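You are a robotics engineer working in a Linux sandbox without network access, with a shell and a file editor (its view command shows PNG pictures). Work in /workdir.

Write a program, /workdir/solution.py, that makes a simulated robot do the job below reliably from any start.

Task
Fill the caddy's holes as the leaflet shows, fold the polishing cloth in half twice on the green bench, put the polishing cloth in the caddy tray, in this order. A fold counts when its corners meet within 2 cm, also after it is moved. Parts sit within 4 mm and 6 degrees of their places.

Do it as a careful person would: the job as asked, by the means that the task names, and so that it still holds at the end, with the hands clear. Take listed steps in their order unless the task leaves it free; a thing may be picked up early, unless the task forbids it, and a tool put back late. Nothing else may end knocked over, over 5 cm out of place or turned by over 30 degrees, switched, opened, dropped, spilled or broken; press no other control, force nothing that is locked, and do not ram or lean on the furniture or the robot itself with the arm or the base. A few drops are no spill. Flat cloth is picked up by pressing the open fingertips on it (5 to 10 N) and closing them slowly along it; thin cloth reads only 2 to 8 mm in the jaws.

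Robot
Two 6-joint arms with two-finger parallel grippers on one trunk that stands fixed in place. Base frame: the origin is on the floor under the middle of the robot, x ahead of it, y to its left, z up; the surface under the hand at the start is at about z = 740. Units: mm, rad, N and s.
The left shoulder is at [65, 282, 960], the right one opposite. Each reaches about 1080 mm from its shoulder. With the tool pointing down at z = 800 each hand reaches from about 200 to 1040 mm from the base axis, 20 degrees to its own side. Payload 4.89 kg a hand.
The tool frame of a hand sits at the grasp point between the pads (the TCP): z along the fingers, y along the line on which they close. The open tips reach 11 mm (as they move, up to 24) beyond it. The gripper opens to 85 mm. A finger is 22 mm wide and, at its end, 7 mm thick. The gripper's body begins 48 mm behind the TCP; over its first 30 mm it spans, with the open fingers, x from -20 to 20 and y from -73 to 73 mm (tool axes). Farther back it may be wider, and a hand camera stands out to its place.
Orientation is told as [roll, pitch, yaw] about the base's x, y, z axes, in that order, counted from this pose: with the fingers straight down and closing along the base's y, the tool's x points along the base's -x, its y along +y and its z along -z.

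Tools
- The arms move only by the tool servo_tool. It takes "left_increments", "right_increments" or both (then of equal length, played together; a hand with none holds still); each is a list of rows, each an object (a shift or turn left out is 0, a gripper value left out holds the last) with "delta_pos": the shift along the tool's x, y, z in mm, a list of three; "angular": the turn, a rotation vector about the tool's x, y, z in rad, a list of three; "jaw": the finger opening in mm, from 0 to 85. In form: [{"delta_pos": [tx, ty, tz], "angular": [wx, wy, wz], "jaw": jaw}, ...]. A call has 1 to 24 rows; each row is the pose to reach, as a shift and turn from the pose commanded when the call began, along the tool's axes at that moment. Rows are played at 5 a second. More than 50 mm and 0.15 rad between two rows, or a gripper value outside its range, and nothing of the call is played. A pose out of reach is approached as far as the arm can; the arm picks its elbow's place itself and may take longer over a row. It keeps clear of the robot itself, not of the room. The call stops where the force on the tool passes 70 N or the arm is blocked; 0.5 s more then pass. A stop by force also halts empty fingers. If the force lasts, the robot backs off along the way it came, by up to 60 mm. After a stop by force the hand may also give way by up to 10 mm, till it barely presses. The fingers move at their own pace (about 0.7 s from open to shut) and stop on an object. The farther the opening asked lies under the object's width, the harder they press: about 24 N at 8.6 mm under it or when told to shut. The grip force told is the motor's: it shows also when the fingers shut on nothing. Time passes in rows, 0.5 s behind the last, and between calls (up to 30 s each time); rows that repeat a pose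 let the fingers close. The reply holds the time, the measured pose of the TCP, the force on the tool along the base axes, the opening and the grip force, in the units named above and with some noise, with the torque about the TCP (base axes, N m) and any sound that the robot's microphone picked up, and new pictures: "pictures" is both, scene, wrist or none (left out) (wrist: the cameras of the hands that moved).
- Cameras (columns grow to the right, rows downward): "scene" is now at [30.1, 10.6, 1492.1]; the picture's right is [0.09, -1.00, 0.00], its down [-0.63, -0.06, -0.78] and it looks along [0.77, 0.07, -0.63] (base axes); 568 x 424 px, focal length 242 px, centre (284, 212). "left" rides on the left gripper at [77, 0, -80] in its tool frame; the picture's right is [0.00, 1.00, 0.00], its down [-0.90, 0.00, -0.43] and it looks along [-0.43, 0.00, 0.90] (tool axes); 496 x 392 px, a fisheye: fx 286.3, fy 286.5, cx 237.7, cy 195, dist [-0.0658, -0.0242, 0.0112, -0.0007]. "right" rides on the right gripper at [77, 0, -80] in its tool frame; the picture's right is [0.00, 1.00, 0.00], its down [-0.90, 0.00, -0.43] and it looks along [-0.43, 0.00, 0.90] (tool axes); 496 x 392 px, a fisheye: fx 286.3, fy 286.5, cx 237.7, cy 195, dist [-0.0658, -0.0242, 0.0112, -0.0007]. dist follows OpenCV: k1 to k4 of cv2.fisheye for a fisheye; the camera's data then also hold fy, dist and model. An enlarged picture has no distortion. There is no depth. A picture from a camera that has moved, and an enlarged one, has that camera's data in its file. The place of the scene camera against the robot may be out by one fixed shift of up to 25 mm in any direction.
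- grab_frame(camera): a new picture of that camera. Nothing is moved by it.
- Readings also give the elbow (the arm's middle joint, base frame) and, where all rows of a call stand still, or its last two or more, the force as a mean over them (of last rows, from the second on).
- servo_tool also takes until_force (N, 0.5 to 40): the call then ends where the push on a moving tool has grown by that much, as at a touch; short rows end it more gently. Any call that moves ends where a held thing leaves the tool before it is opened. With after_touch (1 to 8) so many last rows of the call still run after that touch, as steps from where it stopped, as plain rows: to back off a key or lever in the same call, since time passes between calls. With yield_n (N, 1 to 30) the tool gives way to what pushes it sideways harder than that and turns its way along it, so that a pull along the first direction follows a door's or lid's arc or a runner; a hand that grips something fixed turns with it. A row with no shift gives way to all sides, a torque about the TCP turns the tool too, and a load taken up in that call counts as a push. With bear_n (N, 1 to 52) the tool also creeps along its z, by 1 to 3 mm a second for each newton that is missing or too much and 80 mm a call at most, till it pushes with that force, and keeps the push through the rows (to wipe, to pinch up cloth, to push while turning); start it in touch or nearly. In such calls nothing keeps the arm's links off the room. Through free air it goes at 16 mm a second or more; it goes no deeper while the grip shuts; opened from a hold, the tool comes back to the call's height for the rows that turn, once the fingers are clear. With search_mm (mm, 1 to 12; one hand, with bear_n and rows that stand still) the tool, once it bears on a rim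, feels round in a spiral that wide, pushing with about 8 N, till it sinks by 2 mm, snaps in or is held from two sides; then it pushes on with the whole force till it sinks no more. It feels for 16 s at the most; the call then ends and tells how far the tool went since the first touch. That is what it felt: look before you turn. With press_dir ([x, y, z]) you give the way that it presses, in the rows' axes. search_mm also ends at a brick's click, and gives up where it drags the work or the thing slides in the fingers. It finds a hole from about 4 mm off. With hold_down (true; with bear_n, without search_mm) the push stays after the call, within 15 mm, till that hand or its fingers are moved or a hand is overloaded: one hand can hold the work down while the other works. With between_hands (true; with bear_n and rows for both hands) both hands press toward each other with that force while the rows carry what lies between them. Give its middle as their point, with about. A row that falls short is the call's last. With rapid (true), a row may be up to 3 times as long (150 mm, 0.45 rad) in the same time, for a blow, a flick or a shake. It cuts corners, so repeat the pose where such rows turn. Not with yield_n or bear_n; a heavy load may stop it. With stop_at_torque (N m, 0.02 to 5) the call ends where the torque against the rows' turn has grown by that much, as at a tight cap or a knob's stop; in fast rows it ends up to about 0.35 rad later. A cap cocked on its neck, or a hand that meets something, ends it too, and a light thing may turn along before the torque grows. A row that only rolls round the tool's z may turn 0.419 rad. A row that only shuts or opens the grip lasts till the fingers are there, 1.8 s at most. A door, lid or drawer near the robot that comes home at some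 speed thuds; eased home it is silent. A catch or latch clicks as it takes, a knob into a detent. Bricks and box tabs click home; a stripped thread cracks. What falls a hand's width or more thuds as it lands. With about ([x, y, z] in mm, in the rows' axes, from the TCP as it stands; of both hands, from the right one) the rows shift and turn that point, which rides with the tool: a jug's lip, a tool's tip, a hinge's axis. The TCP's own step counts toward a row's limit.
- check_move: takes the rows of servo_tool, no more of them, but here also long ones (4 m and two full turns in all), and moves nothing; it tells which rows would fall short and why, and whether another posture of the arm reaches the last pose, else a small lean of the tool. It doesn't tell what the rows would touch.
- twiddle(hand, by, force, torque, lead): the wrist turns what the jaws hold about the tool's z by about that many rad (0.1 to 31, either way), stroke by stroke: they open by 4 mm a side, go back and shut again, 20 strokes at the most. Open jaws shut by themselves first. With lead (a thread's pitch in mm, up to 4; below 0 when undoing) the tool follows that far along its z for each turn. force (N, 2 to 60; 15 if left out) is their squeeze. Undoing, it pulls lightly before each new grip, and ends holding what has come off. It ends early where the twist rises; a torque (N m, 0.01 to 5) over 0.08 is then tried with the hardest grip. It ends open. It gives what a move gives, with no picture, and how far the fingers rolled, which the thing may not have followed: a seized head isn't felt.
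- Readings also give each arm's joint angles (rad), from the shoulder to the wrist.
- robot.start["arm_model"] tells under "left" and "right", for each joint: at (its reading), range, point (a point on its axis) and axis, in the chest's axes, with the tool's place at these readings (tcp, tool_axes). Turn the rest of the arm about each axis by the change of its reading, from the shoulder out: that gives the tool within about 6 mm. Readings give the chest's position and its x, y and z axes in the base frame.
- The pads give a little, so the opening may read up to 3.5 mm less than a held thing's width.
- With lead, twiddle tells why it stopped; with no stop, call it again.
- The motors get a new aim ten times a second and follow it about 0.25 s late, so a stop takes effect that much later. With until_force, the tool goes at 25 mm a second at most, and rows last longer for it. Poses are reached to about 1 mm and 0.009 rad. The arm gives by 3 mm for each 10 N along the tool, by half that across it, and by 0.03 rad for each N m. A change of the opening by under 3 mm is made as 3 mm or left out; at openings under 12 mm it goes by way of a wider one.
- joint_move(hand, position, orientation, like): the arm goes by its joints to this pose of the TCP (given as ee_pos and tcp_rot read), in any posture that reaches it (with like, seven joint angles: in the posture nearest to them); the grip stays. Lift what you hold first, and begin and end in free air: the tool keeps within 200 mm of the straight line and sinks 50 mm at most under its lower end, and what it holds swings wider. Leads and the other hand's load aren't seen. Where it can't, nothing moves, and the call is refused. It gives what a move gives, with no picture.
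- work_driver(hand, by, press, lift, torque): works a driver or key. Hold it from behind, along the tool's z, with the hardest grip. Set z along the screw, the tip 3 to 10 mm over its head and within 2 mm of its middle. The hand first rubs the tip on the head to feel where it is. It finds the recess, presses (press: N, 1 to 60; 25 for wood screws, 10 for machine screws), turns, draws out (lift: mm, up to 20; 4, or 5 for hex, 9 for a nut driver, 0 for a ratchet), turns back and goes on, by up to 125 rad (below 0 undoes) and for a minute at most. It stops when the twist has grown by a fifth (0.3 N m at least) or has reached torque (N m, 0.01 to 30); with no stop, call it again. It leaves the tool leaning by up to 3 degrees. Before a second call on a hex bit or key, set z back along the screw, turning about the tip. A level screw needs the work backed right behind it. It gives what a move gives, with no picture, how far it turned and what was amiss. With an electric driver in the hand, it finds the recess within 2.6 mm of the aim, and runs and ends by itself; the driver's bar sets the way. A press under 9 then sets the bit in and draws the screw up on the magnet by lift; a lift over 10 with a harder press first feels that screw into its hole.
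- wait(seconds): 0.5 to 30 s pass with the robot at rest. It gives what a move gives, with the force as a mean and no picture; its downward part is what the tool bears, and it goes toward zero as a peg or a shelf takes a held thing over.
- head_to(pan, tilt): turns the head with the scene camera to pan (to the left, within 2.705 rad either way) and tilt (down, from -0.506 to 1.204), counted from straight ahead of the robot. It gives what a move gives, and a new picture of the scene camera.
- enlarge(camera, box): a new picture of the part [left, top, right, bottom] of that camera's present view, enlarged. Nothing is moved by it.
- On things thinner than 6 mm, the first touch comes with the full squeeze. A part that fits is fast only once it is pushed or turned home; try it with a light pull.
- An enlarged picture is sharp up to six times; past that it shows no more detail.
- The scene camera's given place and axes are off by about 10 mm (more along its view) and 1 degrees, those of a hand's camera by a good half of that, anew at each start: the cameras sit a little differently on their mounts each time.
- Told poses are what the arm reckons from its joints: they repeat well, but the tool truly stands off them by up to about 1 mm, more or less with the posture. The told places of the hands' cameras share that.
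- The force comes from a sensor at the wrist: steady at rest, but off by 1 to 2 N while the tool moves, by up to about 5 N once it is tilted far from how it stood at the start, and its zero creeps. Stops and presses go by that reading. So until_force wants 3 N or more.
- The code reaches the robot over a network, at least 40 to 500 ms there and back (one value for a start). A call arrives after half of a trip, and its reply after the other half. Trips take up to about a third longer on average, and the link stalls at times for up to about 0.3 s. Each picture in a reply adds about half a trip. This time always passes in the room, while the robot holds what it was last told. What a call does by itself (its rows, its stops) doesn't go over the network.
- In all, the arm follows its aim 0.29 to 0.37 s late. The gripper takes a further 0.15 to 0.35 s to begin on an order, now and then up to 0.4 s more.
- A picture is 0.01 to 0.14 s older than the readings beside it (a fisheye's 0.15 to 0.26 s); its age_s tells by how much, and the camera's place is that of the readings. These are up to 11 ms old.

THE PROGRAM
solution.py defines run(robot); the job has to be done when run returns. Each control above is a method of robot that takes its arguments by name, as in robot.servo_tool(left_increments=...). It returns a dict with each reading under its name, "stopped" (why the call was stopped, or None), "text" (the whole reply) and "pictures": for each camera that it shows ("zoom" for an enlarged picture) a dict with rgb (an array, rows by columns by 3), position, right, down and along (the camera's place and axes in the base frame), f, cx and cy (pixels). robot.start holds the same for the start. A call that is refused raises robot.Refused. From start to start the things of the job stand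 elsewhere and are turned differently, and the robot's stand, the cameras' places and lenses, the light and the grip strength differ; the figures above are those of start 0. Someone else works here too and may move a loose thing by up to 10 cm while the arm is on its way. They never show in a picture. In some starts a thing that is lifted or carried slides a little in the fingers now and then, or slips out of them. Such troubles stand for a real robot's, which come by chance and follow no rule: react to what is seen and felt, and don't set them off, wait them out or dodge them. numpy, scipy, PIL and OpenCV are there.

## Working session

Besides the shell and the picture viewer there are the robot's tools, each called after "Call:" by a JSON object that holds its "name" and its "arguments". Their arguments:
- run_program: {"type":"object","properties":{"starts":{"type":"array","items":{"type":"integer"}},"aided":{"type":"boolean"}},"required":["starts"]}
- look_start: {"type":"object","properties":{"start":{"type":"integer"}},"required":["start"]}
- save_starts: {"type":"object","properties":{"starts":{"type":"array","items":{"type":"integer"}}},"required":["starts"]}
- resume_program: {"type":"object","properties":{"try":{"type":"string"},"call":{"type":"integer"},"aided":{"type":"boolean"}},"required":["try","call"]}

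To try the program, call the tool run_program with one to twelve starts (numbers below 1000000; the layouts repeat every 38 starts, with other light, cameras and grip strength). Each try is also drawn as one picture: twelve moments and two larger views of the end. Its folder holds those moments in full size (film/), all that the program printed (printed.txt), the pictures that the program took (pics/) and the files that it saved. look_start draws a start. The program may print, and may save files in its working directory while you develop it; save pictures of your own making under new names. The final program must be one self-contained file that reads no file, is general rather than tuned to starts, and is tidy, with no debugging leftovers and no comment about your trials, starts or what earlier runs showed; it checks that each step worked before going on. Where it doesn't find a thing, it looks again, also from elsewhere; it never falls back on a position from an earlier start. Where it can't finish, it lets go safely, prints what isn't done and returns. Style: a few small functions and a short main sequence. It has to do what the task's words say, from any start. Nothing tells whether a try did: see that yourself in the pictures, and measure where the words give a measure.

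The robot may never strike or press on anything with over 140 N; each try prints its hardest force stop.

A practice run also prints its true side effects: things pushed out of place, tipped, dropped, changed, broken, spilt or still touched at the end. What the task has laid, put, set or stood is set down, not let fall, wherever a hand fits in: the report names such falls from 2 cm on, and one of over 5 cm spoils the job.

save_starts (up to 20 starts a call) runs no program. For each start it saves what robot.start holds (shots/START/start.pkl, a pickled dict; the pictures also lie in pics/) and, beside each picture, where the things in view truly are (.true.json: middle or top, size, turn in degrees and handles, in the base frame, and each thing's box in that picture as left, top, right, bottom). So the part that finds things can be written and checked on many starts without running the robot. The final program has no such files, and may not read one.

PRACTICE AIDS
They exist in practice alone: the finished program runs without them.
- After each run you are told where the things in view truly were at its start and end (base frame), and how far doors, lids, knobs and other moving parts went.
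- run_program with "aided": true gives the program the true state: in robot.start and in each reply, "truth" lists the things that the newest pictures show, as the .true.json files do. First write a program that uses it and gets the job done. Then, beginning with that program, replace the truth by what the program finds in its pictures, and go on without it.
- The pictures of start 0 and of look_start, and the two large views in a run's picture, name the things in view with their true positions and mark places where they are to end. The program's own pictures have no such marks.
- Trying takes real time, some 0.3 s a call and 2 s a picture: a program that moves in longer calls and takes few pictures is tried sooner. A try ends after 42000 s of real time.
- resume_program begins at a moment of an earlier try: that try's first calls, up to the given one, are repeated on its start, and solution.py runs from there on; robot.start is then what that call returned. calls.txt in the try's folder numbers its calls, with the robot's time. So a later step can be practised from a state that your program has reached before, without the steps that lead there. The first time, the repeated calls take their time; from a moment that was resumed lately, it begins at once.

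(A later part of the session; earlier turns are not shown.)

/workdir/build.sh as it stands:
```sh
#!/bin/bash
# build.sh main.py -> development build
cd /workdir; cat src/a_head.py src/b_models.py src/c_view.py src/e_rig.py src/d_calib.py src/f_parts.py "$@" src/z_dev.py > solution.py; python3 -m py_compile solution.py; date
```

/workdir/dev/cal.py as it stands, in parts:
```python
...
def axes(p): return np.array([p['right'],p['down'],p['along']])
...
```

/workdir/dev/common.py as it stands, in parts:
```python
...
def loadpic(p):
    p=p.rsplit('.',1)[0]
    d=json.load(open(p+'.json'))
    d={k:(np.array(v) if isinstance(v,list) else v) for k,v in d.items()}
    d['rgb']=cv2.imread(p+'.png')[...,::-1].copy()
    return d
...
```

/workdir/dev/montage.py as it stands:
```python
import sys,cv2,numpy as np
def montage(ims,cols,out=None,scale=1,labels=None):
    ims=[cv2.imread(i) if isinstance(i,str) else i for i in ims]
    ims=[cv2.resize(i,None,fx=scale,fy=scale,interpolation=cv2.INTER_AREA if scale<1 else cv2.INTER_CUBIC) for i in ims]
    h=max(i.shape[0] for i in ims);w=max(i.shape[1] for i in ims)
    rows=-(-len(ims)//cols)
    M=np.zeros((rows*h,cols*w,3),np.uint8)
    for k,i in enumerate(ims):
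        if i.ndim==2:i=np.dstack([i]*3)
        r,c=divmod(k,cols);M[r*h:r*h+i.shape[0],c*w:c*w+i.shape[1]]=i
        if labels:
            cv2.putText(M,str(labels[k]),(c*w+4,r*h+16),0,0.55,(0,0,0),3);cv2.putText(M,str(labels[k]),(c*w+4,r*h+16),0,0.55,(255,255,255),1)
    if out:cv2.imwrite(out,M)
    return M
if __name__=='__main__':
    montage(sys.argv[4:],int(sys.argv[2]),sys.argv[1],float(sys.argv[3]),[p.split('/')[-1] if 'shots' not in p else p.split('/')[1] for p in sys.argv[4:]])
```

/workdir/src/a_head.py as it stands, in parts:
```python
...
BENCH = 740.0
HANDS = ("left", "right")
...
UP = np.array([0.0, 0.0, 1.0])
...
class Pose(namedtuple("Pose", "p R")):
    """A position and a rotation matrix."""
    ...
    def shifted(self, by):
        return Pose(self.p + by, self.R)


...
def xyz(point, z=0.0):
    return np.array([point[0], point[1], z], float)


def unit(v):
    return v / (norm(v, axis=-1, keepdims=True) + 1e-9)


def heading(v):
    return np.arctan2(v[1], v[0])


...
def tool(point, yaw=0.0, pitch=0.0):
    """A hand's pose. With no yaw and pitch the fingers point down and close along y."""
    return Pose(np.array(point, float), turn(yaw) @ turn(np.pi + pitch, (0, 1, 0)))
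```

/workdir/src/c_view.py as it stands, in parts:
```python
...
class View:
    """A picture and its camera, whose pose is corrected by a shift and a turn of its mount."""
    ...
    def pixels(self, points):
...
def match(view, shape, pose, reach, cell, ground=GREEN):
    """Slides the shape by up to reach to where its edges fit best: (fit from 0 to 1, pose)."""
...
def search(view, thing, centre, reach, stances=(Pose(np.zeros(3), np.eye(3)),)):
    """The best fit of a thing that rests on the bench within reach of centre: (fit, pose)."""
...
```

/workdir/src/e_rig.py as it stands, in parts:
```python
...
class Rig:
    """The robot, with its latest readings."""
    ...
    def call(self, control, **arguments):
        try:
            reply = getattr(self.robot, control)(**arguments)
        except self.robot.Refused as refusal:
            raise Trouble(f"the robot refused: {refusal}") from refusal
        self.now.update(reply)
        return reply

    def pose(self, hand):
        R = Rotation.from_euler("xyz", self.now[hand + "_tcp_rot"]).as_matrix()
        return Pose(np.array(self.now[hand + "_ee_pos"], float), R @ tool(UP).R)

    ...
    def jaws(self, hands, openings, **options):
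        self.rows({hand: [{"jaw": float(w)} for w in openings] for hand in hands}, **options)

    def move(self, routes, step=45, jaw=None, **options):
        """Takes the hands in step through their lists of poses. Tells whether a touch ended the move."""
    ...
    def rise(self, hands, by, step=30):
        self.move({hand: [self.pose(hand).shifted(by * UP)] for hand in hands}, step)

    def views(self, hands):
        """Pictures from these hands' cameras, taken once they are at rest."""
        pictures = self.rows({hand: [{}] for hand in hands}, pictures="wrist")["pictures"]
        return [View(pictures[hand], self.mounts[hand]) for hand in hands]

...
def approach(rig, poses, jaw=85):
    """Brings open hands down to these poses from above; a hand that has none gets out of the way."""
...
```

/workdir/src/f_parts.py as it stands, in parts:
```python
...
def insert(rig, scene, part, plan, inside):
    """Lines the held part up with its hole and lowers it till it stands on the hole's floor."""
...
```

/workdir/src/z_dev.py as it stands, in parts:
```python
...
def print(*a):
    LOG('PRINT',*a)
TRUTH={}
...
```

```bash
cd /workdir; grep -B8 -A6 -m1 PRINT runs/008_start23/log.txt | cut -c1-250; grep -B3 -m1 searched runs/008_start23/log.txt | cut -c1-450; grep -B3 -A1 "in hand fit 0.28" runs/008_start31/log.txt | cut -c1-100;  grep -B3 -A14 "in hand fit 0.36" runs/008_start0/log.txt | cut -c1-140
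```

```text
  #47 servo t=147.7/196 L1 [719.5 219.9 1200.6] [0 0 0] F[0.0 0.2 -0.1] w85.3 g0 R1 [720.5 -218.8 1199.5] [0 0 0] F[0.4 -0.2 0.1] w85.3 g0 {'pictures': 'wrist'}
plan beeswax jar False 7.54 left 7.5 [1032.9  138.1  740. ] [ 655. -115.  740.]
  #48 servo t=152.6/200 L12 [1033.5 136.7 894.5] [  0 -30 -15] F[0.9 1.2 2.5] w85.3 g0 R12 [538.8 -519.2 1119.4] [0 0 0] F[0.3 0.4 0.1] w85.3 g0 
  #49 servo t=153.8/201 L1 [1033.4 137.1 894.4] [  0 -30 -15] F[0.1 1.4 2.2] w85.3 g0 {'pictures': 'wrist'}
  #50 servo t=155.7/202 L1 [1032.9 139.6 855.6] [  0 -30 -15] F[0.6 1.4 2.6] w80.4 g0 
      TRUE beeswax jar [1041.0, 197.0, 767.0] 107.0 0
  #51 servo t=159.0/205 L7 [1032.7 139.3 810.2] [  0 -30 -15] F[-0.4 0.6 4.3] w80.4 g0 {'until_force': 6} stopped in row 7 (left hand): touch
      TRUE beeswax jar [1042.0, 197.0, 767.0] 106.0 0
PRINT Trying again: the hand met something on its way down to the beeswax jar
  #52 servo t=160.6/206 L2 [1032.6 139.3 809.0] [  0 -30 -15] F[0.2 1.2 2.2] w85.3 g0 
  #53 servo t=162.6/207 L5 [1032.9 139.1 909.6] [  0 -30 -15] F[0.0 1.3 1.9] w85.3 g0 
  #54 servo t=163.9/208 R2 [538.6 -519.1 1119.5] [0 0 0] F[-0.3 0.0 0.4] w85.3 g0 
  #55 servo t=165.0/209 R1 [538.6 -519.1 1119.5] [0 0 0] F[-0.3 0.1 0.5] w85.3 g0 
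  #56 servo t=168.3/211 L10 [719.6 219.8 1199.7] [0 0 0] F[0.0 0.2 -0.2] w85.3 g0 R10 [719.6 -219.8 1199.9] [0 0 0] F[-0.5 -0.2 0.1] w85.3 g0 
  #57 servo t=169.4/212 L1 [719.7 219.6 1199.7] [0 0 0] F[-0.1 0.1 -0.1] w85.3 g0 R1 [719.6 -220.1 1200.0] [0 0 0] F[-0.2 0.2 0.1] w85.3 g0 {'pictures': 'wrist'}
  #26 servo t=96.9/152 R4 [915.3 -354.0 820.2] [  0 -10  -7] F[-2.1 2.1 5.4] w43.5 g21 {'bear_n': 8, 'search_mm': 4} the right tool went since the first touch: [0.3, 0.5, -1.5]
      TRUE polishing caddy [784.0, -385.0, 754.0] -113.0 0
      TRUE shellac bottle [916.0, -354.0, 804.0] 115.0 1
searched [ 0.6  0.7 -1.6]
      TRUE cork block [798.0, -402.0, 805.0] 11.0 0
  #102 servo t=249.2/284 R1 [797.8 -401.4 825.7] [  0 -20  10] F[0.4 -0.8 0.2] w70.4 g40 {'pictures'
caddy fit 0.43 [ 862.6 -280.6  740. ] -171.0
in hand fit 0.28 [-6.6 -4.7  0. ]
  #103 servo t=251.3/287 R2 [797.8 -400.0 815.3] [  0 -20   9] F[0.0 -0.9 -0.4] w70.4 g40 
      TRUE cork block [698.0, -395.0, 802.0] -172.0 1
  #115 servo t=275.2/301 R1 [697.0 -395.2 825.4] [0 0 8] F[-0.3 0.0 0.0] w70.0 g24 {'pictures': 'wrist'}
caddy fit 0.48 [ 766.1 -276.9  740. ] -172.19
in hand fit 0.36 [-3.8 -4.   0. ]
  #116 servo t=277.3/304 R2 [698.1 -395.1 814.7] [0 0 8] F[-0.1 0.6 -0.5] w70.0 g24 
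      TRUE cork block [699.0, -395.0, 791.0] -172.0 1
  #117 servo t=278.3/305 R1 [698.4 -396.3 813.4] [0 0 8] F[-0.2 0.1 -0.4] w70.0 g23 
      TRUE cork block [699.0, -396.0, 790.0] -172.0 1
  #118 servo t=281.7/309 R15 [697.8 -395.2 792.6] [0 0 8] F[0.7 0.7 1.0] w70.0 g23 {'until_force': 4} stopped in row 14 (right hand): touch
      TRUE cork block [699.0, -395.0, 769.0] -172.0 1
      TRUE ash sample [652.0, -840.0, 749.0] -87.0 0
depth [-0.1  0.3  4. ]
  #119 servo t=299.1/336 R4 [698.1 -395.2 791.0] [0 0 7] F[-0.5 -0.5 6.3] w70.0 g24 {'bear_n': 8, 'search_mm': 4} the right tool went since 
      TRUE polishing caddy [767.0, -277.0, 754.0] -173.0 0
      TRUE oil dropper [811.0, -380.0, 797.0] -77.0 0
      TRUE beeswax jar [757.0, -388.0, 773.0] 140.0 0
      TRUE cork block [699.0, -395.0, 769.0] -173.0 0
searched [0.2 0.3 2.4]
```

```bash
cd /workdir; python3 dev/montage.py view/a.png 4 0.9 runs/008_start9/pics/069_right.png runs/008_start31/pics/102_right.png runs/008_start0/pics/115_right.png runs/008_start0/pics/123_right.png $(for n in $(grep -B5 "caddy fit" runs/008_start31/log.txt | grep "pictures" | sed 's/ *#\([0-9]*\).*/\1/' | head -3); do printf "runs/008_start31/pics/%03d_right.png " $n; done) runs/008_start9/pics/066_right.png
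```

```text
[ WARN:0@0.010] global loadsave.cpp:275 findDecoder imread_('runs/008_start9/pics/069_right.png'): can't open/read file: check file path/integrity
[ WARN:0@0.010] global loadsave.cpp:275 findDecoder imread_('runs/008_start31/pics/102_right.png'): can't open/read file: check file path/integrity
[ WARN:0@0.010] global loadsave.cpp:275 findDecoder imread_('runs/008_start0/pics/115_right.png'): can't open/read file: check file path/integrity
[ WARN:0@0.010] global loadsave.cpp:275 findDecoder imread_('runs/008_start0/pics/123_right.png'): can't open/read file: check file path/integrity
[ WARN:0@0.010] global loadsave.cpp:275 findDecoder imread_('runs/008_start31/pics/022_right.png'): can't open/read file: check file path/integrity
[ WARN:0@0.010] global loadsave.cpp:275 findDecoder imread_('runs/008_start31/pics/053_right.png'): can't open/read file: check file path/integrity
[ WARN:0@0.010] global loadsave.cpp:275 findDecoder imread_('runs/008_start31/pics/084_right.png'): can't open/read file: check file path/integrity
[ WARN:0@0.010] global loadsave.cpp:275 findDecoder imread_('runs/008_start9/pics/066_right.png'): can't open/read file: check file path/integrity
Traceback (most recent call last):
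  File "/workdir/dev/montage.py", line 16, in <module>
    montage(sys.argv[4:],int(sys.argv[2]),sys.argv[1],float(sys.argv[3]),[p.split('/')[-1] if 'shots' not in p else p.split('/')[1] for p in sys.argv[4:]])
    ~~~~~~~^^^^^^^^^^^^^^^^^^^^^^^^^^^^^^^^^^^^^^^^^^^^^^^^^^^^^^^^^^^^^^^^^^^^^^^^^^^^^^^^^^^^^^^^^^^^^^^^^^^^^^^^^^^^^^^^^^^^^^^^^^^^^^^^^^^^^^^^^^^^^^^^
  File "/workdir/dev/montage.py", line 4, in montage
    ims=[cv2.resize(i,None,fx=scale,fy=scale,interpolation=cv2.INTER_AREA if scale<1 else cv2.INTER_CUBIC) for i in ims]
         ~~~~~~~~~~^^^^^^^^^^^^^^^^^^^^^^^^^^^^^^^^^^^^^^^^^^^^^^^^^^^^^^^^^^^^^^^^^^^^^^^^^^^^^^^^^^^^^^^
cv2.error: OpenCV(4.12.0) /io/opencv/modules/imgproc/src/resize.cpp:4208: error: (-215:Assertion failed) !ssize.empty() in function 'resize'
```

View /workdir/view/a.png

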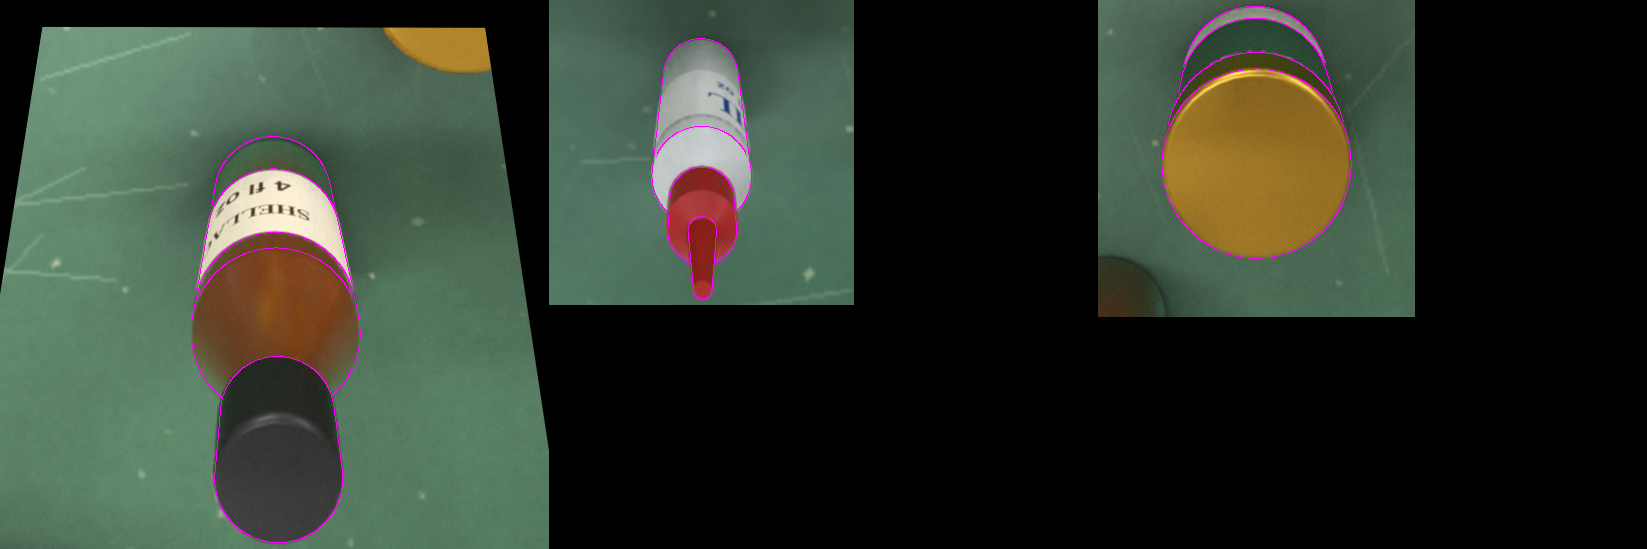

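```bash
cd /workdir; ls runs/008_start31/pics/*.png | xargs -n1 basename | tr '\n' ' ' | cut -c1-700; echo; grep pictures runs/008_start31/log.txt | sed 's/ *#\([0-9]*\).*/\1/' | tr '\n' ' '; df -h . | tail -1; du -sh runs
```

```text
000_left.png 000_right.png 000_scene.png 002_left.png 002_right.png 005_left.png 005_right.png 007_left.png 007_right.png 010_left.png 010_right.png 013_left.png 013_right.png 016_left.png 016_right.png 019_right.png 023_right.png 029_right.png 038_left.png 038_right.png 041_left.png 046_left.png 058_left.png 058_right.png 061_right.png 065_right.png 071_right.png 080_left.png 080_right.png 083_left.png 086_left.png 097_left.png 097_right.png 100_right.png 103_right.png 109_right.png 119_left.png 119_right.png 122_right.png 125_right.png 131_right.png 140_left.png 140_right.png 143_right.png 151_left.png 151_right.png 155_left.png 155_right.png 158_left.png 158_right.png 

2 4 6 8 10 12 14 17 22 29 31 34 43 45 48 53 60 62 65 74 76 79 84 92 94 97 102 110 112 120 122 124 /dev/vda        252G  1.7G   80G   3% /
248M	runs
```

```bash
cd /workdir; tail -2 runs/008_start31/calls.txt; cat >> dev/common.py <<'E'
import re
def picmap(run):
    "call number -> {camera: path}"
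    run=run if run.startswith('/') else '/workdir/runs/'+run
    calls=[int(re.match(r'\s*#(\d+)',l)[1]) for l in open(run+'/log.txt') if l.startswith('  #') and ("'pictures'" in l or re.match(r'\s*#\d+ (enlar|grab_|head_)',l))]
    G={}
    for f in sorted(glob.glob(run+'/pics/*.png'),key=lambda f:int(os.path.basename(f).split('_')[0])):
        n,c=os.path.basename(f)[:-4].split('_',1)
        if int(n):G.setdefault(int(n),{})[c]=f
    return dict(zip(calls,G.values()))
def lib(*extra):
    ns={'LOG':lambda *a:None}
    for f in ('a_head','b_models','c_view','e_rig','d_calib','f_parts')+extra: exec(compile(open(f'/workdir/src/{f}.py').read(),f'/workdir/src/{f}.py','exec'),ns)
    return ns
def getview(ns,run,n,cam=None):
    m=picmap(run)[n];cam=cam or next(iter(m));M=pickle.load(open(f'/workdir/runs/{run}/mounts.pkl','rb'));h=cam
    if cam=='zoom':
        l=next(l for l in open(f'/workdir/runs/{run}/log.txt') if l.startswith(f'  #{n} '));h=re.search(r"'camera': '(\w+)'",l)[1]
    return ns['View'](loadpic(m[cam]),M.get(h,np.zeros(6)))
E
cat > dev/show.py <<'E'
# show.py cols scale run:n,n,... run:a-b
from common import *
ims=[];lab=[]
for a in sys.argv[3:]:
    run,ns=a.split(':');m=picmap(run)
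    for t in ns.split(','):
        lo,hi=(t.split('-')*2)[:2]
        for n in m:
            if int(lo)<=n<=int(hi):
                for c,f in m[n].items(): ims.append(f);lab.append(f"{run.split('start')[1]}#{n}{c[0]}")
montage(ims,int(sys.argv[1]),'/workdir/view/a.png',float(sys.argv[2]),lab)
E
python3 dev/show.py 4 0.9 008_start9:69 008_start31:22,53,84,102,110 008_start0:115
```

```text
123 338.0 s servo_tool
124 338.9 s servo_tool
```

View /workdir/view/a.png

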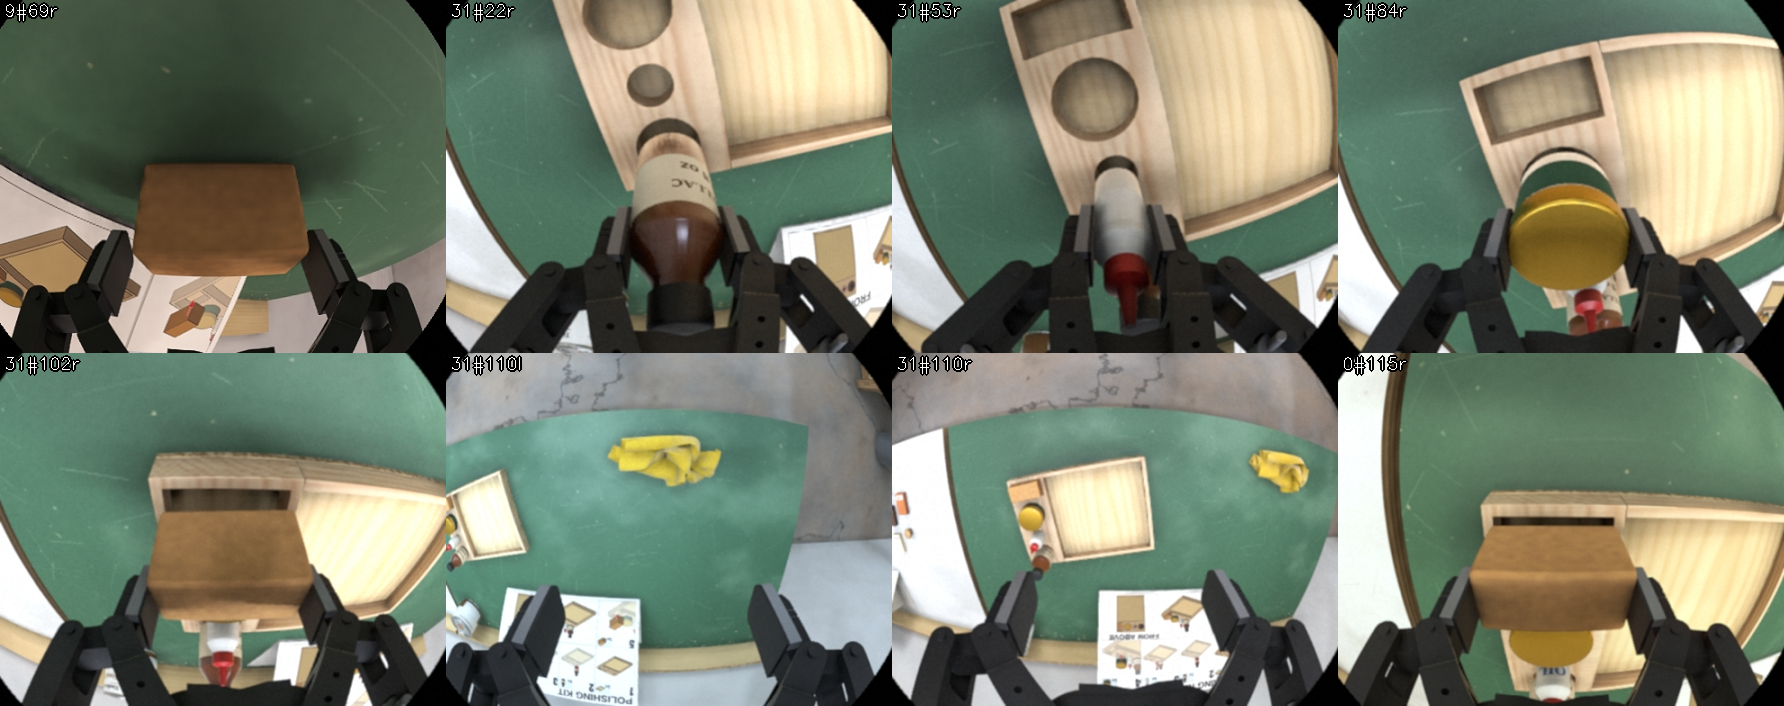

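```bash
cd /workdir; cat > src/x_base.py <<'E'
def tips(jaw):
    return 24 - 13 * (jaw / 85) ** 3
SC={}
def zoom(rig,P,half=250):
    if 'c' not in SC: SC['c']=View(rig.call('grab_frame',camera='scene')['pictures']['scene'])
    c=SC['c'];P=np.array(P,float);u,v=c.pixels(P);r=half*c.picture['f']/((P-c.eye)@c.axes[2])
    rig.call('enlarge',camera='scene',box=[int(max(0,u-r*1.33)),int(max(0,v-r)),int(min(568,u+r*1.33)),int(min(424,v+r))])
def own():
    return np.array(TRUTH['polishing cloth']['own_corners'])
def xpinch(rig,spots,opening=30,bear=7):
    poses={h:tool(xyz(p,BENCH+tips(opening)+4),yaw) for h,(p,yaw) in spots.items()}
    approach(rig,{h:p.shifted(60*UP) for h,p in poses.items()},opening)
    rig.move({h:[p] for h,p in poses.items()},15)
    rig.jaws(poses,[opening]*3+list(np.arange(opening-4,0,-4))+[0,0],bear_n=bear)
def go(rig,step=30,**r):
    rig.move({h:[Pose(np.array(p,float),rig.pose(h).R) if not isinstance(p,Pose) else p for p in l] for h,l in r.items()},step)
def drop(rig,hs,opening=40):
    rig.jaws(hs,[10,20,30,opening]);rig.rise(hs,150)
def near_yaw(a):
    return (a+np.pi/2)%np.pi-np.pi/2
E
cat > src/x1.py <<'E'
def run(robot):
    rig=Rig(robot)
    zoom(rig,[660,210,760],130)
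    C=own()
    xpinch(rig,{'left':(C[0]+(14,-12,0),-0.7)},36)
    go(rig,left=[(690,280,860),(700,200,1200)])
    zoom(rig,[700,200,1000],250)
    go(rig,left=[(700,0,1150),(700,20,1100),(700,390,790),(700,420,767)],step=25)
    drop(rig,['left'])
    zoom(rig,[700,220,760],220)
    C=own()
    d=unit(C[0]-C[2])
    y=near_yaw(heading(d))
    xpinch(rig,{'left':(C[0]-20*d,heading(-d)),'right':(C[2]+20*d,heading(d))},30)
    go(rig,left=[tool((740,390,1050),-np.pi/2)],right=[tool((740,20,1050),np.pi/2)])
    zoom(rig,[740,200,950],250)
    for k in range(4):
        if rig.move({'left':[rig.pose('left').shifted((0,12,0))]},3,until_force=3):break
    zoom(rig,[740,200,950],250)
    rig.views(HANDS)
    rig.move({h:[Pose(xyz(rig.pose(h).p,768),rig.pose(h).R)] for h in HANDS},25)
    zoom(rig,[740,200,760],250)
    drop(rig,HANDS)
    zoom(rig,[740,200,760],250)


E
./build.sh src/x_base.py src/x1.py
cat > last.sh <<'E'
#!/bin/bash
cd /workdir; R=$(ls runs | sort -n | tail -1); echo $R; grep -v -e 'TRUE [^p]' -e 'TRUE polishing caddy' -e enlar runs/$R/log.txt | cut -c1-${3:-220}; python3 dev/show.py ${1:-4} ${2:-0.8} $R:2-999
E
chmod +x last.sh
```

```text
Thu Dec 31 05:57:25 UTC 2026
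```

Call:
{"name": "resume_program", "arguments": {"try": "008_start1", "call": 109, "aided": true}}

```text
start 1: the program ran to its end; ended at 334 s after 27 calls; force stops 0; side effects: none; picture: runs/009_start1/film.png
truly, at the start (base frame, mm): polishing caddy middle [732.0, -385.0, 754.0], turned -54.0 degrees; shellac bottle middle [827.0, -121.0, 798.0], turned 151.0 degrees; oil dropper middle [768.0, 4.0, 791.0], turned 133.0 degrees; beeswax jar middle [903.0, 161.0, 767.0], turned -93.0 degrees; cork block middle [791.0, 176.0, 762.0], turned 156.0 degrees; polishing cloth middle [660.0, 210.0, 758.0], its own corners [[662.0, 303.0, 741.0], [723.0, 209.0, 743.0], [606.0, 122.0, 741.0], [660.0, 145.0, 785.0]], 19% lying open; green bench top [878.0, -20.0, 740.0], turned -90.0 degrees; caddy tray top [700.0, -408.0, 746.0], turned -54.0 degrees
truly, at the end (base frame, mm): polishing caddy middle [733.0, -385.0, 754.0], turned -54.0 degrees; shellac bottle middle [775.0, -258.0, 804.0], turned 142.0 degrees; polishing cloth middle [731.0, 323.0, 749.0], its own corners [[743.0, 484.0, 743.0], [734.0, 331.0, 740.0], [767.0, 138.0, 741.0], [745.0, 328.0, 743.0]], 24% lying open; green bench top [878.0, -20.0, 740.0], turned -90.0 degrees; leaflet middle [1075.0, 47.0, 873.0], turned -93.0 degrees
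real 235
```

```bash
cd /workdir; ./last.sh
```

```text
009_start1
      TRUE polishing cloth [[662, 303, 741], [723, 209, 743], [606, 122, 741], [660, 145, 785]] 0.19 808.0
  #1 grab_ t=None/0 {'camera': 'scene'} taken
  #3 servo t=274.1/3 L11 [676.5 289.7 826.8] [  0   0 -40] F[-0.3 -0.8 0.4] w36.5 g0 R11 [540.3 -519.5 1118.9] [0 0 0] F[0.7 -0.4 -0.3] w35.8 g0 
  #4 servo t=275.8/6 L4 [676.5 291.0 766.9] [  0   0 -40] F[0.0 -0.2 0.2] w36.5 g0 
      TRUE polishing cloth [[661, 304, 741], [724, 209, 743], [606, 122, 741], [666, 148, 783]] 0.19 808.0
  #5 servo t=284.4/46 L13 [676.2 290.5 765.3] [  0   0 -40] F[-1.5 -0.7 7.1] w1.9 g18 {'bear_n': 7}
      TRUE polishing cloth [[658, 306, 746], [724, 209, 743], [606, 122, 741], [654, 141, 779]] 0.19 807.0
  #6 servo t=288.5/67 L16 [699.2 198.5 1196.4] [  0   0 -40] F[-0.6 0.0 -0.3] w1.9 g17 
      TRUE polishing cloth [[681, 214, 1177], [795, 223, 1002], [698, 151, 833], [744, 211, 951]] 0.13 1199.0
      TRUE polishing cloth [[681, 214, 1177], [798, 220, 1001], [697, 157, 833], [747, 211, 951]] 0.13 1199.0
  #8 servo t=294.4/94 L24 [700.0 242.6 914.2] [  0   0 -40] F[-0.2 -0.2 0.1] w1.9 g18 
      TRUE polishing cloth [[682, 258, 894], [729, 198, 741], [668, 14, 741], [762, 151, 745]] 0.29 917.0
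  #9 servo t=297.2/107 L10 [700.8 420.6 767.0] [  0   0 -40] F[-0.4 -0.6 0.1] w1.9 g18 
      TRUE polishing cloth [[683, 436, 747], [742, 259, 740], [658, 69, 741], [759, 197, 742]] 0.47 769.0
  #10 servo t=299.7/115 L4 [700.8 420.5 767.0] [  0   0 -40] F[-0.2 -0.6 0.0] w40.0 g0 
      TRUE polishing cloth [[697, 438, 743], [742, 259, 740], [658, 69, 741], [759, 197, 742]] 0.49 765.0
  #11 servo t=301.7/120 L6 [700.3 420.5 916.8] [  0   0 -40] F[-0.2 -0.2 -0.8] w40.0 g0 
      TRUE polishing cloth [[699, 437, 741], [742, 259, 740], [658, 69, 741], [759, 197, 742]] 0.49 764.0
  #13 servo t=307.2/124 L17 [696.5 417.5 827.8] [  0   0 -96] F[-0.5 -0.3 0.3] w30.1 g0 R17 [659.9 88.4 827.2] [ 0  0 84] F[0.7 -0.2 -0.1] w30.1 g0 
  #14 servo t=309.2/128 L5 [696.8 417.6 767.3] [  0   0 -96] F[-0.3 -0.3 0.4] w30.1 g0 R5 [660.8 88.4 767.8] [ 0  0 84] F[0.8 -0.6 -0.6] w30.1 g0 
      TRUE polishing cloth [[703, 445, 750], [742, 259, 740], [656, 72, 741], [759, 197, 742]] 0.49 764.0
  #15 servo t=313.1/147 L12 [697.5 417.3 765.8] [  0   0 -96] F[0.7 -0.8 6.1] w1.6 g23 R12 [662.0 88.5 765.8] [ 0  0 84] F[1.9 0.9 6.6] w1.6 g32 {'bear_n': 7}
      TRUE polishing cloth [[687, 447, 743], [739, 263, 740], [647, 71, 741], [758, 199, 743]] 0.46 767.0
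  #16 servo t=316.1/164 L11 [739.4 390.0 1046.2] [  0   0 -90] F[-0.2 -1.8 -0.7] w1.6 g23 R11 [738.7 21.0 1045.7] [ 0  0 90] F[0.1 1.3 -0.2] w1.6 g32 
      TRUE polishing cloth [[718, 417, 1006], [740, 210, 823], [730, -9, 1015], [742, 214, 876]] 0.12 1034.0
      TRUE polishing cloth [[718, 417, 1007], [735, 210, 824], [730, -9, 1015], [742, 214, 876]] 0.12 1034.0
  #18 servo t=318.2/176 L5 [740.0 402.3 1046.5] [  0   0 -90] F[-0.2 -3.4 -0.2] w1.6 g23 {'until_force': 3}
      TRUE polishing cloth [[715, 425, 1010], [739, 218, 833], [729, -7, 1015], [743, 219, 886]] 0.13 1034.0
  #19 servo t=320.0/185 L5 [739.7 413.5 1046.9] [  0   0 -90] F[-0.1 -5.7 -0.4] w1.6 g23 {'until_force': 3}
      TRUE polishing cloth [[713, 433, 1013], [739, 225, 842], [728, -5, 1015], [743, 225, 895]] 0.12 1034.0
  #20 servo t=322.1/194 L5 [739.5 421.8 1046.2] [  0  -1 -90] F[-0.3 -6.7 -0.1] w1.6 g23 {'until_force': 3} stopped in row 5 (left hand): touch
      TRUE polishing cloth [[712, 441, 1012], [739, 231, 846], [727, -1, 1015], [744, 230, 899]] 0.12 1034.0
      TRUE polishing cloth [[712, 441, 1012], [740, 231, 846], [727, -1, 1015], [745, 230, 899]] 0.12 1034.0
  #22 servo t=323.4/201 L1 [739.8 421.3 1046.8] [  0  -1 -90] F[-0.4 -6.4 -0.4] w1.6 g23 R1 [738.6 25.3 1046.1] [ 0 -1 90] F[0.6 6.1 -0.7] w1.6 g32 {'pictures': 'wrist'}
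      TRUE polishing cloth [[713, 440, 1013], [740, 231, 846], [727, -1, 1015], [745, 230, 899]] 0.13 1035.0
  #23 servo t=326.9/216 L12 [741.0 422.8 768.7] [  0  -1 -90] F[-0.4 -7.9 1.5] w1.6 g22 R12 [738.7 23.4 769.4] [ 0 -1 90] F[0.6 7.4 1.4] w1.6 g32 
      TRUE polishing cloth [[717, 431, 740], [740, 234, 740], [727, -2, 740], [751, 230, 742]] 0.26 759.0
  #25 servo t=330.4/229 L4 [740.7 422.4 769.0] [  0   0 -90] F[-0.2 -0.2 0.1] w40.3 g0 R4 [738.5 23.7 769.1] [ 0 -1 90] F[0.6 0.1 -0.1] w40.3 g0 
      TRUE polishing cloth [[729, 462, 745], [734, 330, 740], [767, 138, 741], [745, 328, 743]] 0.22 790.0
  #26 servo t=333.4/235 L6 [741.4 424.6 918.4] [  0   0 -90] F[-0.5 0.0 -0.9] w40.3 g0 R6 [739.1 23.1 916.9] [ 0  0 90] F[-0.1 0.1 -0.4] w40.3 g0 
      TRUE polishing cloth [[743, 484, 743], [734, 331, 740], [767, 138, 741], [745, 328, 743]] 0.24 786.0
```

View /workdir/view/a.png

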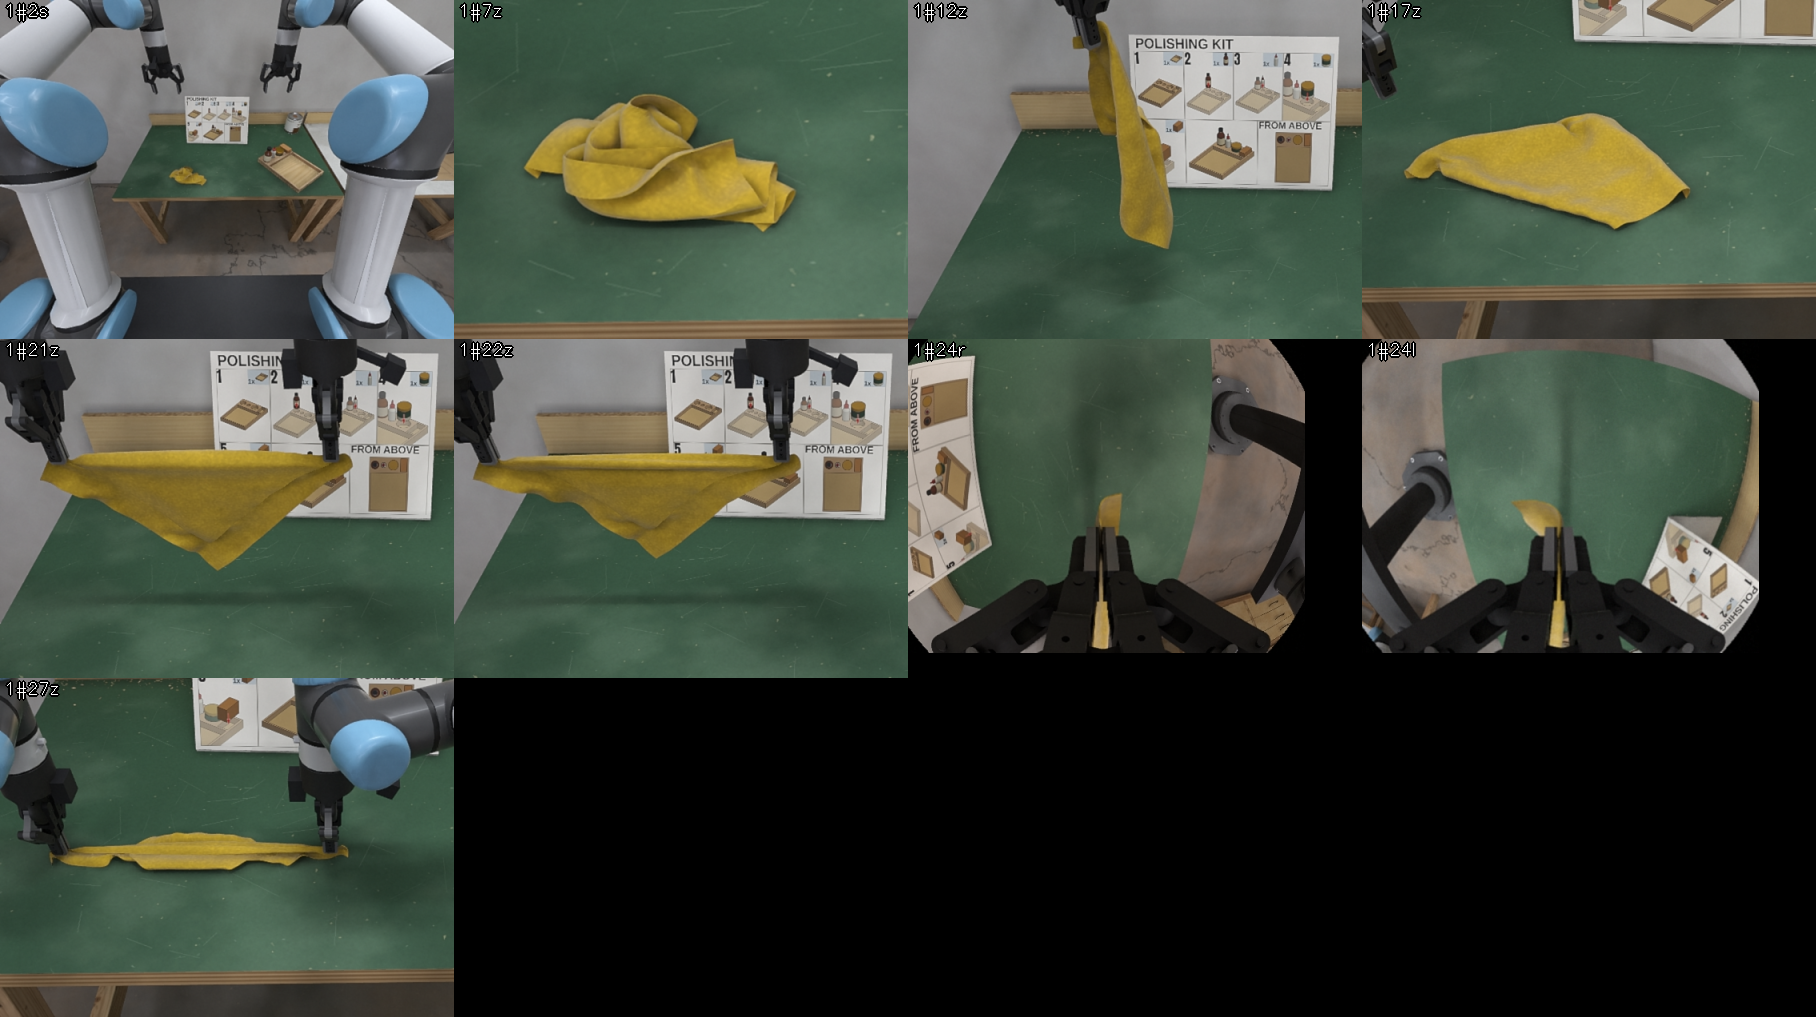

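```bash
cd /workdir; tail -2 runs/009_start1/calls.txt; ls runs/009_start1/pics | head -8 | tr '\n' ' '; python3 - <<'E'
s=open('/workdir/dev/common.py').read()
s=s.replace("        if int(n):G.setdefault","        G.setdefault").replace("dict(zip(calls,G.values()))","dict(zip(calls,list(G.values())[-len(calls):]))").replace("(enlar|grab_|head_)","(enlar|grab_|head_)")
s=s.replace("if l.startswith('  #') and","if l.startswith('  #') and")
open('/workdir/dev/common.py','w').write(s)
E
python3 -c "
import sys;sys.path.insert(0,'dev')
from common import *
print({k:[os.path.basename(x) for x in v.values()] for k,v in picmap('009_start1').items()})"
cat > src/x1.py <<'E'
def run(robot):
    rig=Rig(robot);rig.call('wait',seconds=0.5)
    go(rig,left=[(590,385,1000),(600,385,960),(780,385,790),(815,380,767)],right=[(590,25,1000),(600,25,960),(780,25,790),(815,30,767)],step=25)
    drop(rig,HANDS)
    zoom(rig,[720,200,760],220)
    C=own()
    k=1 if C[1][0]<C[3][0] else 3
    m=(C[0]+C[2])/2
    d=unit((m-C[k])*(1,1,0));e=unit(unit(C[k]-C[2])+unit(C[0]-C[2]))
    xpinch(rig,{'left':(C[k]+14*d,heading(d)),'right':(C[2]+18*e,heading(e))},24)
    go(rig,left=[tool((620,250,900),-.3),tool((600,335,1100),-np.pi/2)],right=[tool((760,50,900),np.pi/2),tool((600,65,1100),np.pi/2)])
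    zoom(rig,[600,200,950],220)
    go(rig,left=[(575,335,1050),(830,335,800),(860,333,767)],right=[(575,65,1050),(830,65,800),(860,67,767)],step=25)
    zoom(rig,[720,200,760],220)
    drop(rig,HANDS)
    zoom(rig,[720,200,760],220)


E
./build.sh src/x_base.py src/x1.py
```

```text
135 333.4 s servo_tool
136 333.6 s enlarge
139_left.json 139_left.png 139_right.json 139_right.png 140_scene.json 140_scene.png 141_zoom.json 141_zoom.png {1: ['140_scene.png'], 2: ['141_zoom.png'], 7: ['147_zoom.png'], 12: ['152_zoom.png'], 17: ['158_zoom.png'], 21: ['162_zoom.png'], 22: ['163_right.png', '163_left.png'], 24: ['166_zoom.png'], 27: ['169_zoom.png']}
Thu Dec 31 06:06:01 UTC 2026
```

Call:
{"name": "resume_program", "arguments": {"try": "009_start1", "call": 126, "aided": true}}

```text
start 1: the program ran to its end; ended at 361 s after 16 calls; force stops 0; side effects: none; picture: runs/010_start1/film.png
truly, at the start (base frame, mm): polishing caddy middle [732.0, -385.0, 754.0], turned -54.0 degrees; shellac bottle middle [827.0, -121.0, 798.0], turned 151.0 degrees; oil dropper middle [768.0, 4.0, 791.0], turned 133.0 degrees; beeswax jar middle [903.0, 161.0, 767.0], turned -93.0 degrees; cork block middle [791.0, 176.0, 762.0], turned 156.0 degrees; polishing cloth middle [660.0, 210.0, 758.0], its own corners [[662.0, 303.0, 741.0], [723.0, 209.0, 743.0], [606.0, 122.0, 741.0], [660.0, 145.0, 785.0]], 19% lying open; green bench top [878.0, -20.0, 740.0], turned -90.0 degrees; caddy tray top [700.0, -408.0, 746.0], turned -54.0 degrees
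truly, at the end (base frame, mm): polishing caddy middle [733.0, -385.0, 754.0], turned -54.0 degrees; shellac bottle middle [775.0, -258.0, 804.0], turned 142.0 degrees; oil dropper middle [803.0, -296.0, 797.0], turned 78.0 degrees; beeswax jar middle [834.0, -341.0, 773.0], turned -133.0 degrees; cork block middle [869.0, -389.0, 768.0], turned 125.0 degrees; polishing cloth middle [685.0, 57.0, 749.0], its own corners [[714.0, 135.0, 751.0], [586.0, -21.0, 741.0], [856.0, 38.0, 743.0], [594.0, 87.0, 776.0]], 32% lying open; green bench top [878.0, -20.0, 740.0], turned -90.0 degrees; caddy tray top [701.0, -408.0, 746.0], turned -54.0 degrees; leaflet middle [1075.0, 47.0, 873.0], turned -93.0 degrees
real 140
```

```bash
cd /workdir; ./last.sh 5 0.7
```

```text
010_start1
      TRUE polishing cloth [[718, 417, 1007], [735, 210, 824], [730, -9, 1015], [742, 214, 876]] 0.12 1034.0
  #1 wait t=317.5/7 {'seconds': 0.5}
      TRUE polishing cloth [[719, 417, 1006], [739, 210, 823], [730, -8, 1015], [744, 214, 876]] 0.12 1034.0
  #2 servo t=323.5/35 L21 [817.1 380.6 767.7] [  0   0 -90] F[-0.9 -0.3 -0.2] w1.6 g23 R21 [815.3 29.9 767.0] [ 0  0 90] F[0.4 0.0 0.8] w1.6 g32 
      TRUE polishing cloth [[798, 416, 752], [610, 205, 741], [802, 8, 753], [661, 214, 747]] 0.56 755.0
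  #3 servo t=330.5/56 L4 [817.1 380.6 767.7] [  0   0 -90] F[-0.5 -0.4 0.1] w40.0 g0 R4 [815.4 30.8 766.7] [ 0  0 90] F[0.5 -0.1 -0.5] w39.7 g0 
      TRUE polishing cloth [[799, 416, 752], [610, 205, 741], [805, -1, 751], [662, 215, 747]] 0.57 759.0
  #4 servo t=332.6/58 L6 [816.3 380.7 918.1] [  0   0 -90] F[-0.4 -0.3 -0.3] w40.0 g0 R6 [815.2 30.9 916.5] [ 0  0 90] F[0.1 -0.2 -0.9] w39.7 g0 
      TRUE polishing cloth [[799, 416, 752], [610, 205, 741], [807, 0, 753], [662, 215, 747]] 0.57 759.0
  #5 grab_ t=None/59 {'camera': 'scene'} taken
  #7 servo t=336.9/62 L15 [624.6 204.4 827.2] [0 0 1] F[-0.1 -0.2 0.5] w24.0 g0 R15 [800.2 15.9 827.9] [  0   0 113] F[0.7 0.1 -0.3] w23.7 g0 
  #8 servo t=338.8/64 L5 [623.8 205.4 767.9] [0 0 1] F[-0.6 -0.2 0.3] w24.0 g0 R5 [800.2 17.3 768.0] [  0   0 113] F[-0.2 -0.3 -0.2] w23.7 g0 
      TRUE polishing cloth [[799, 416, 752], [610, 205, 741], [806, -3, 748], [662, 215, 747]] 0.57 759.0
  #9 servo t=347.0/92 L10 [623.8 205.2 765.3] [0 0 1] F[0.7 -0.2 6.5] w0.0 g2 R10 [800.8 17.7 765.6] [  0   0 112] F[1.1 0.1 6.8] w0.6 g13 {'bear_n': 7}
      TRUE polishing cloth [[799, 412, 752], [606, 206, 740], [807, -2, 748], [660, 215, 749]] 0.56 759.0
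  #10 servo t=351.1/108 L15 [599.7 335.2 1096.1] [  0   0 -90] F[-0.8 -0.8 -0.4] w0.0 g2 R15 [600.4 65.4 1096.3] [ 0  0 90] F[-0.6 0.6 -1.0] w0.6 g12 
      TRUE polishing cloth [[714, 129, 751], [491, 22, 814], [601, 42, 1082], [533, 45, 815]] 0.13 1082.0
      TRUE polishing cloth [[714, 129, 751], [516, 5, 807], [601, 42, 1082], [543, 49, 812]] 0.13 1082.0
  #12 servo t=356.2/129 L20 [860.1 334.1 766.5] [  0   0 -90] F[-0.6 -0.7 0.0] w0.0 g3 R20 [848.9 63.5 773.5] [ 0  0 90] F[0.1 -0.6 0.2] w0.6 g12  right hand out of reach, approached as far as the arm can: row 20 (row 20
      TRUE polishing cloth [[714, 135, 751], [588, -21, 741], [850, 39, 757], [596, 87, 777]] 0.3 777.0
      TRUE polishing cloth [[714, 135, 751], [587, -21, 741], [849, 39, 757], [596, 87, 777]] 0.3 777.0
  #14 servo t=359.1/137 L4 [860.0 334.3 766.7] [  0   0 -90] F[-0.9 -0.5 0.5] w40.0 g0 R4 [848.8 63.5 773.8] [ 0  0 90] F[0.4 -0.7 0.1] w39.7 g0 
      TRUE polishing cloth [[714, 135, 751], [586, -21, 741], [845, 55, 752], [594, 87, 776]] 0.31 776.0
  #15 servo t=360.4/140 L6 [859.9 334.5 816.6] [  0   0 -90] F[-0.6 -0.5 -0.9] w40.0 g0 R6 [846.9 62.3 815.7] [-1  0 90] F[0.5 0.1 0.2] w39.7 g0  right hand out of reach, approached as far as the arm can: row 2 (row 2: j
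      TRUE polishing cloth [[714, 135, 751], [586, -21, 741], [856, 38, 743], [594, 87, 776]] 0.32 776.0
```

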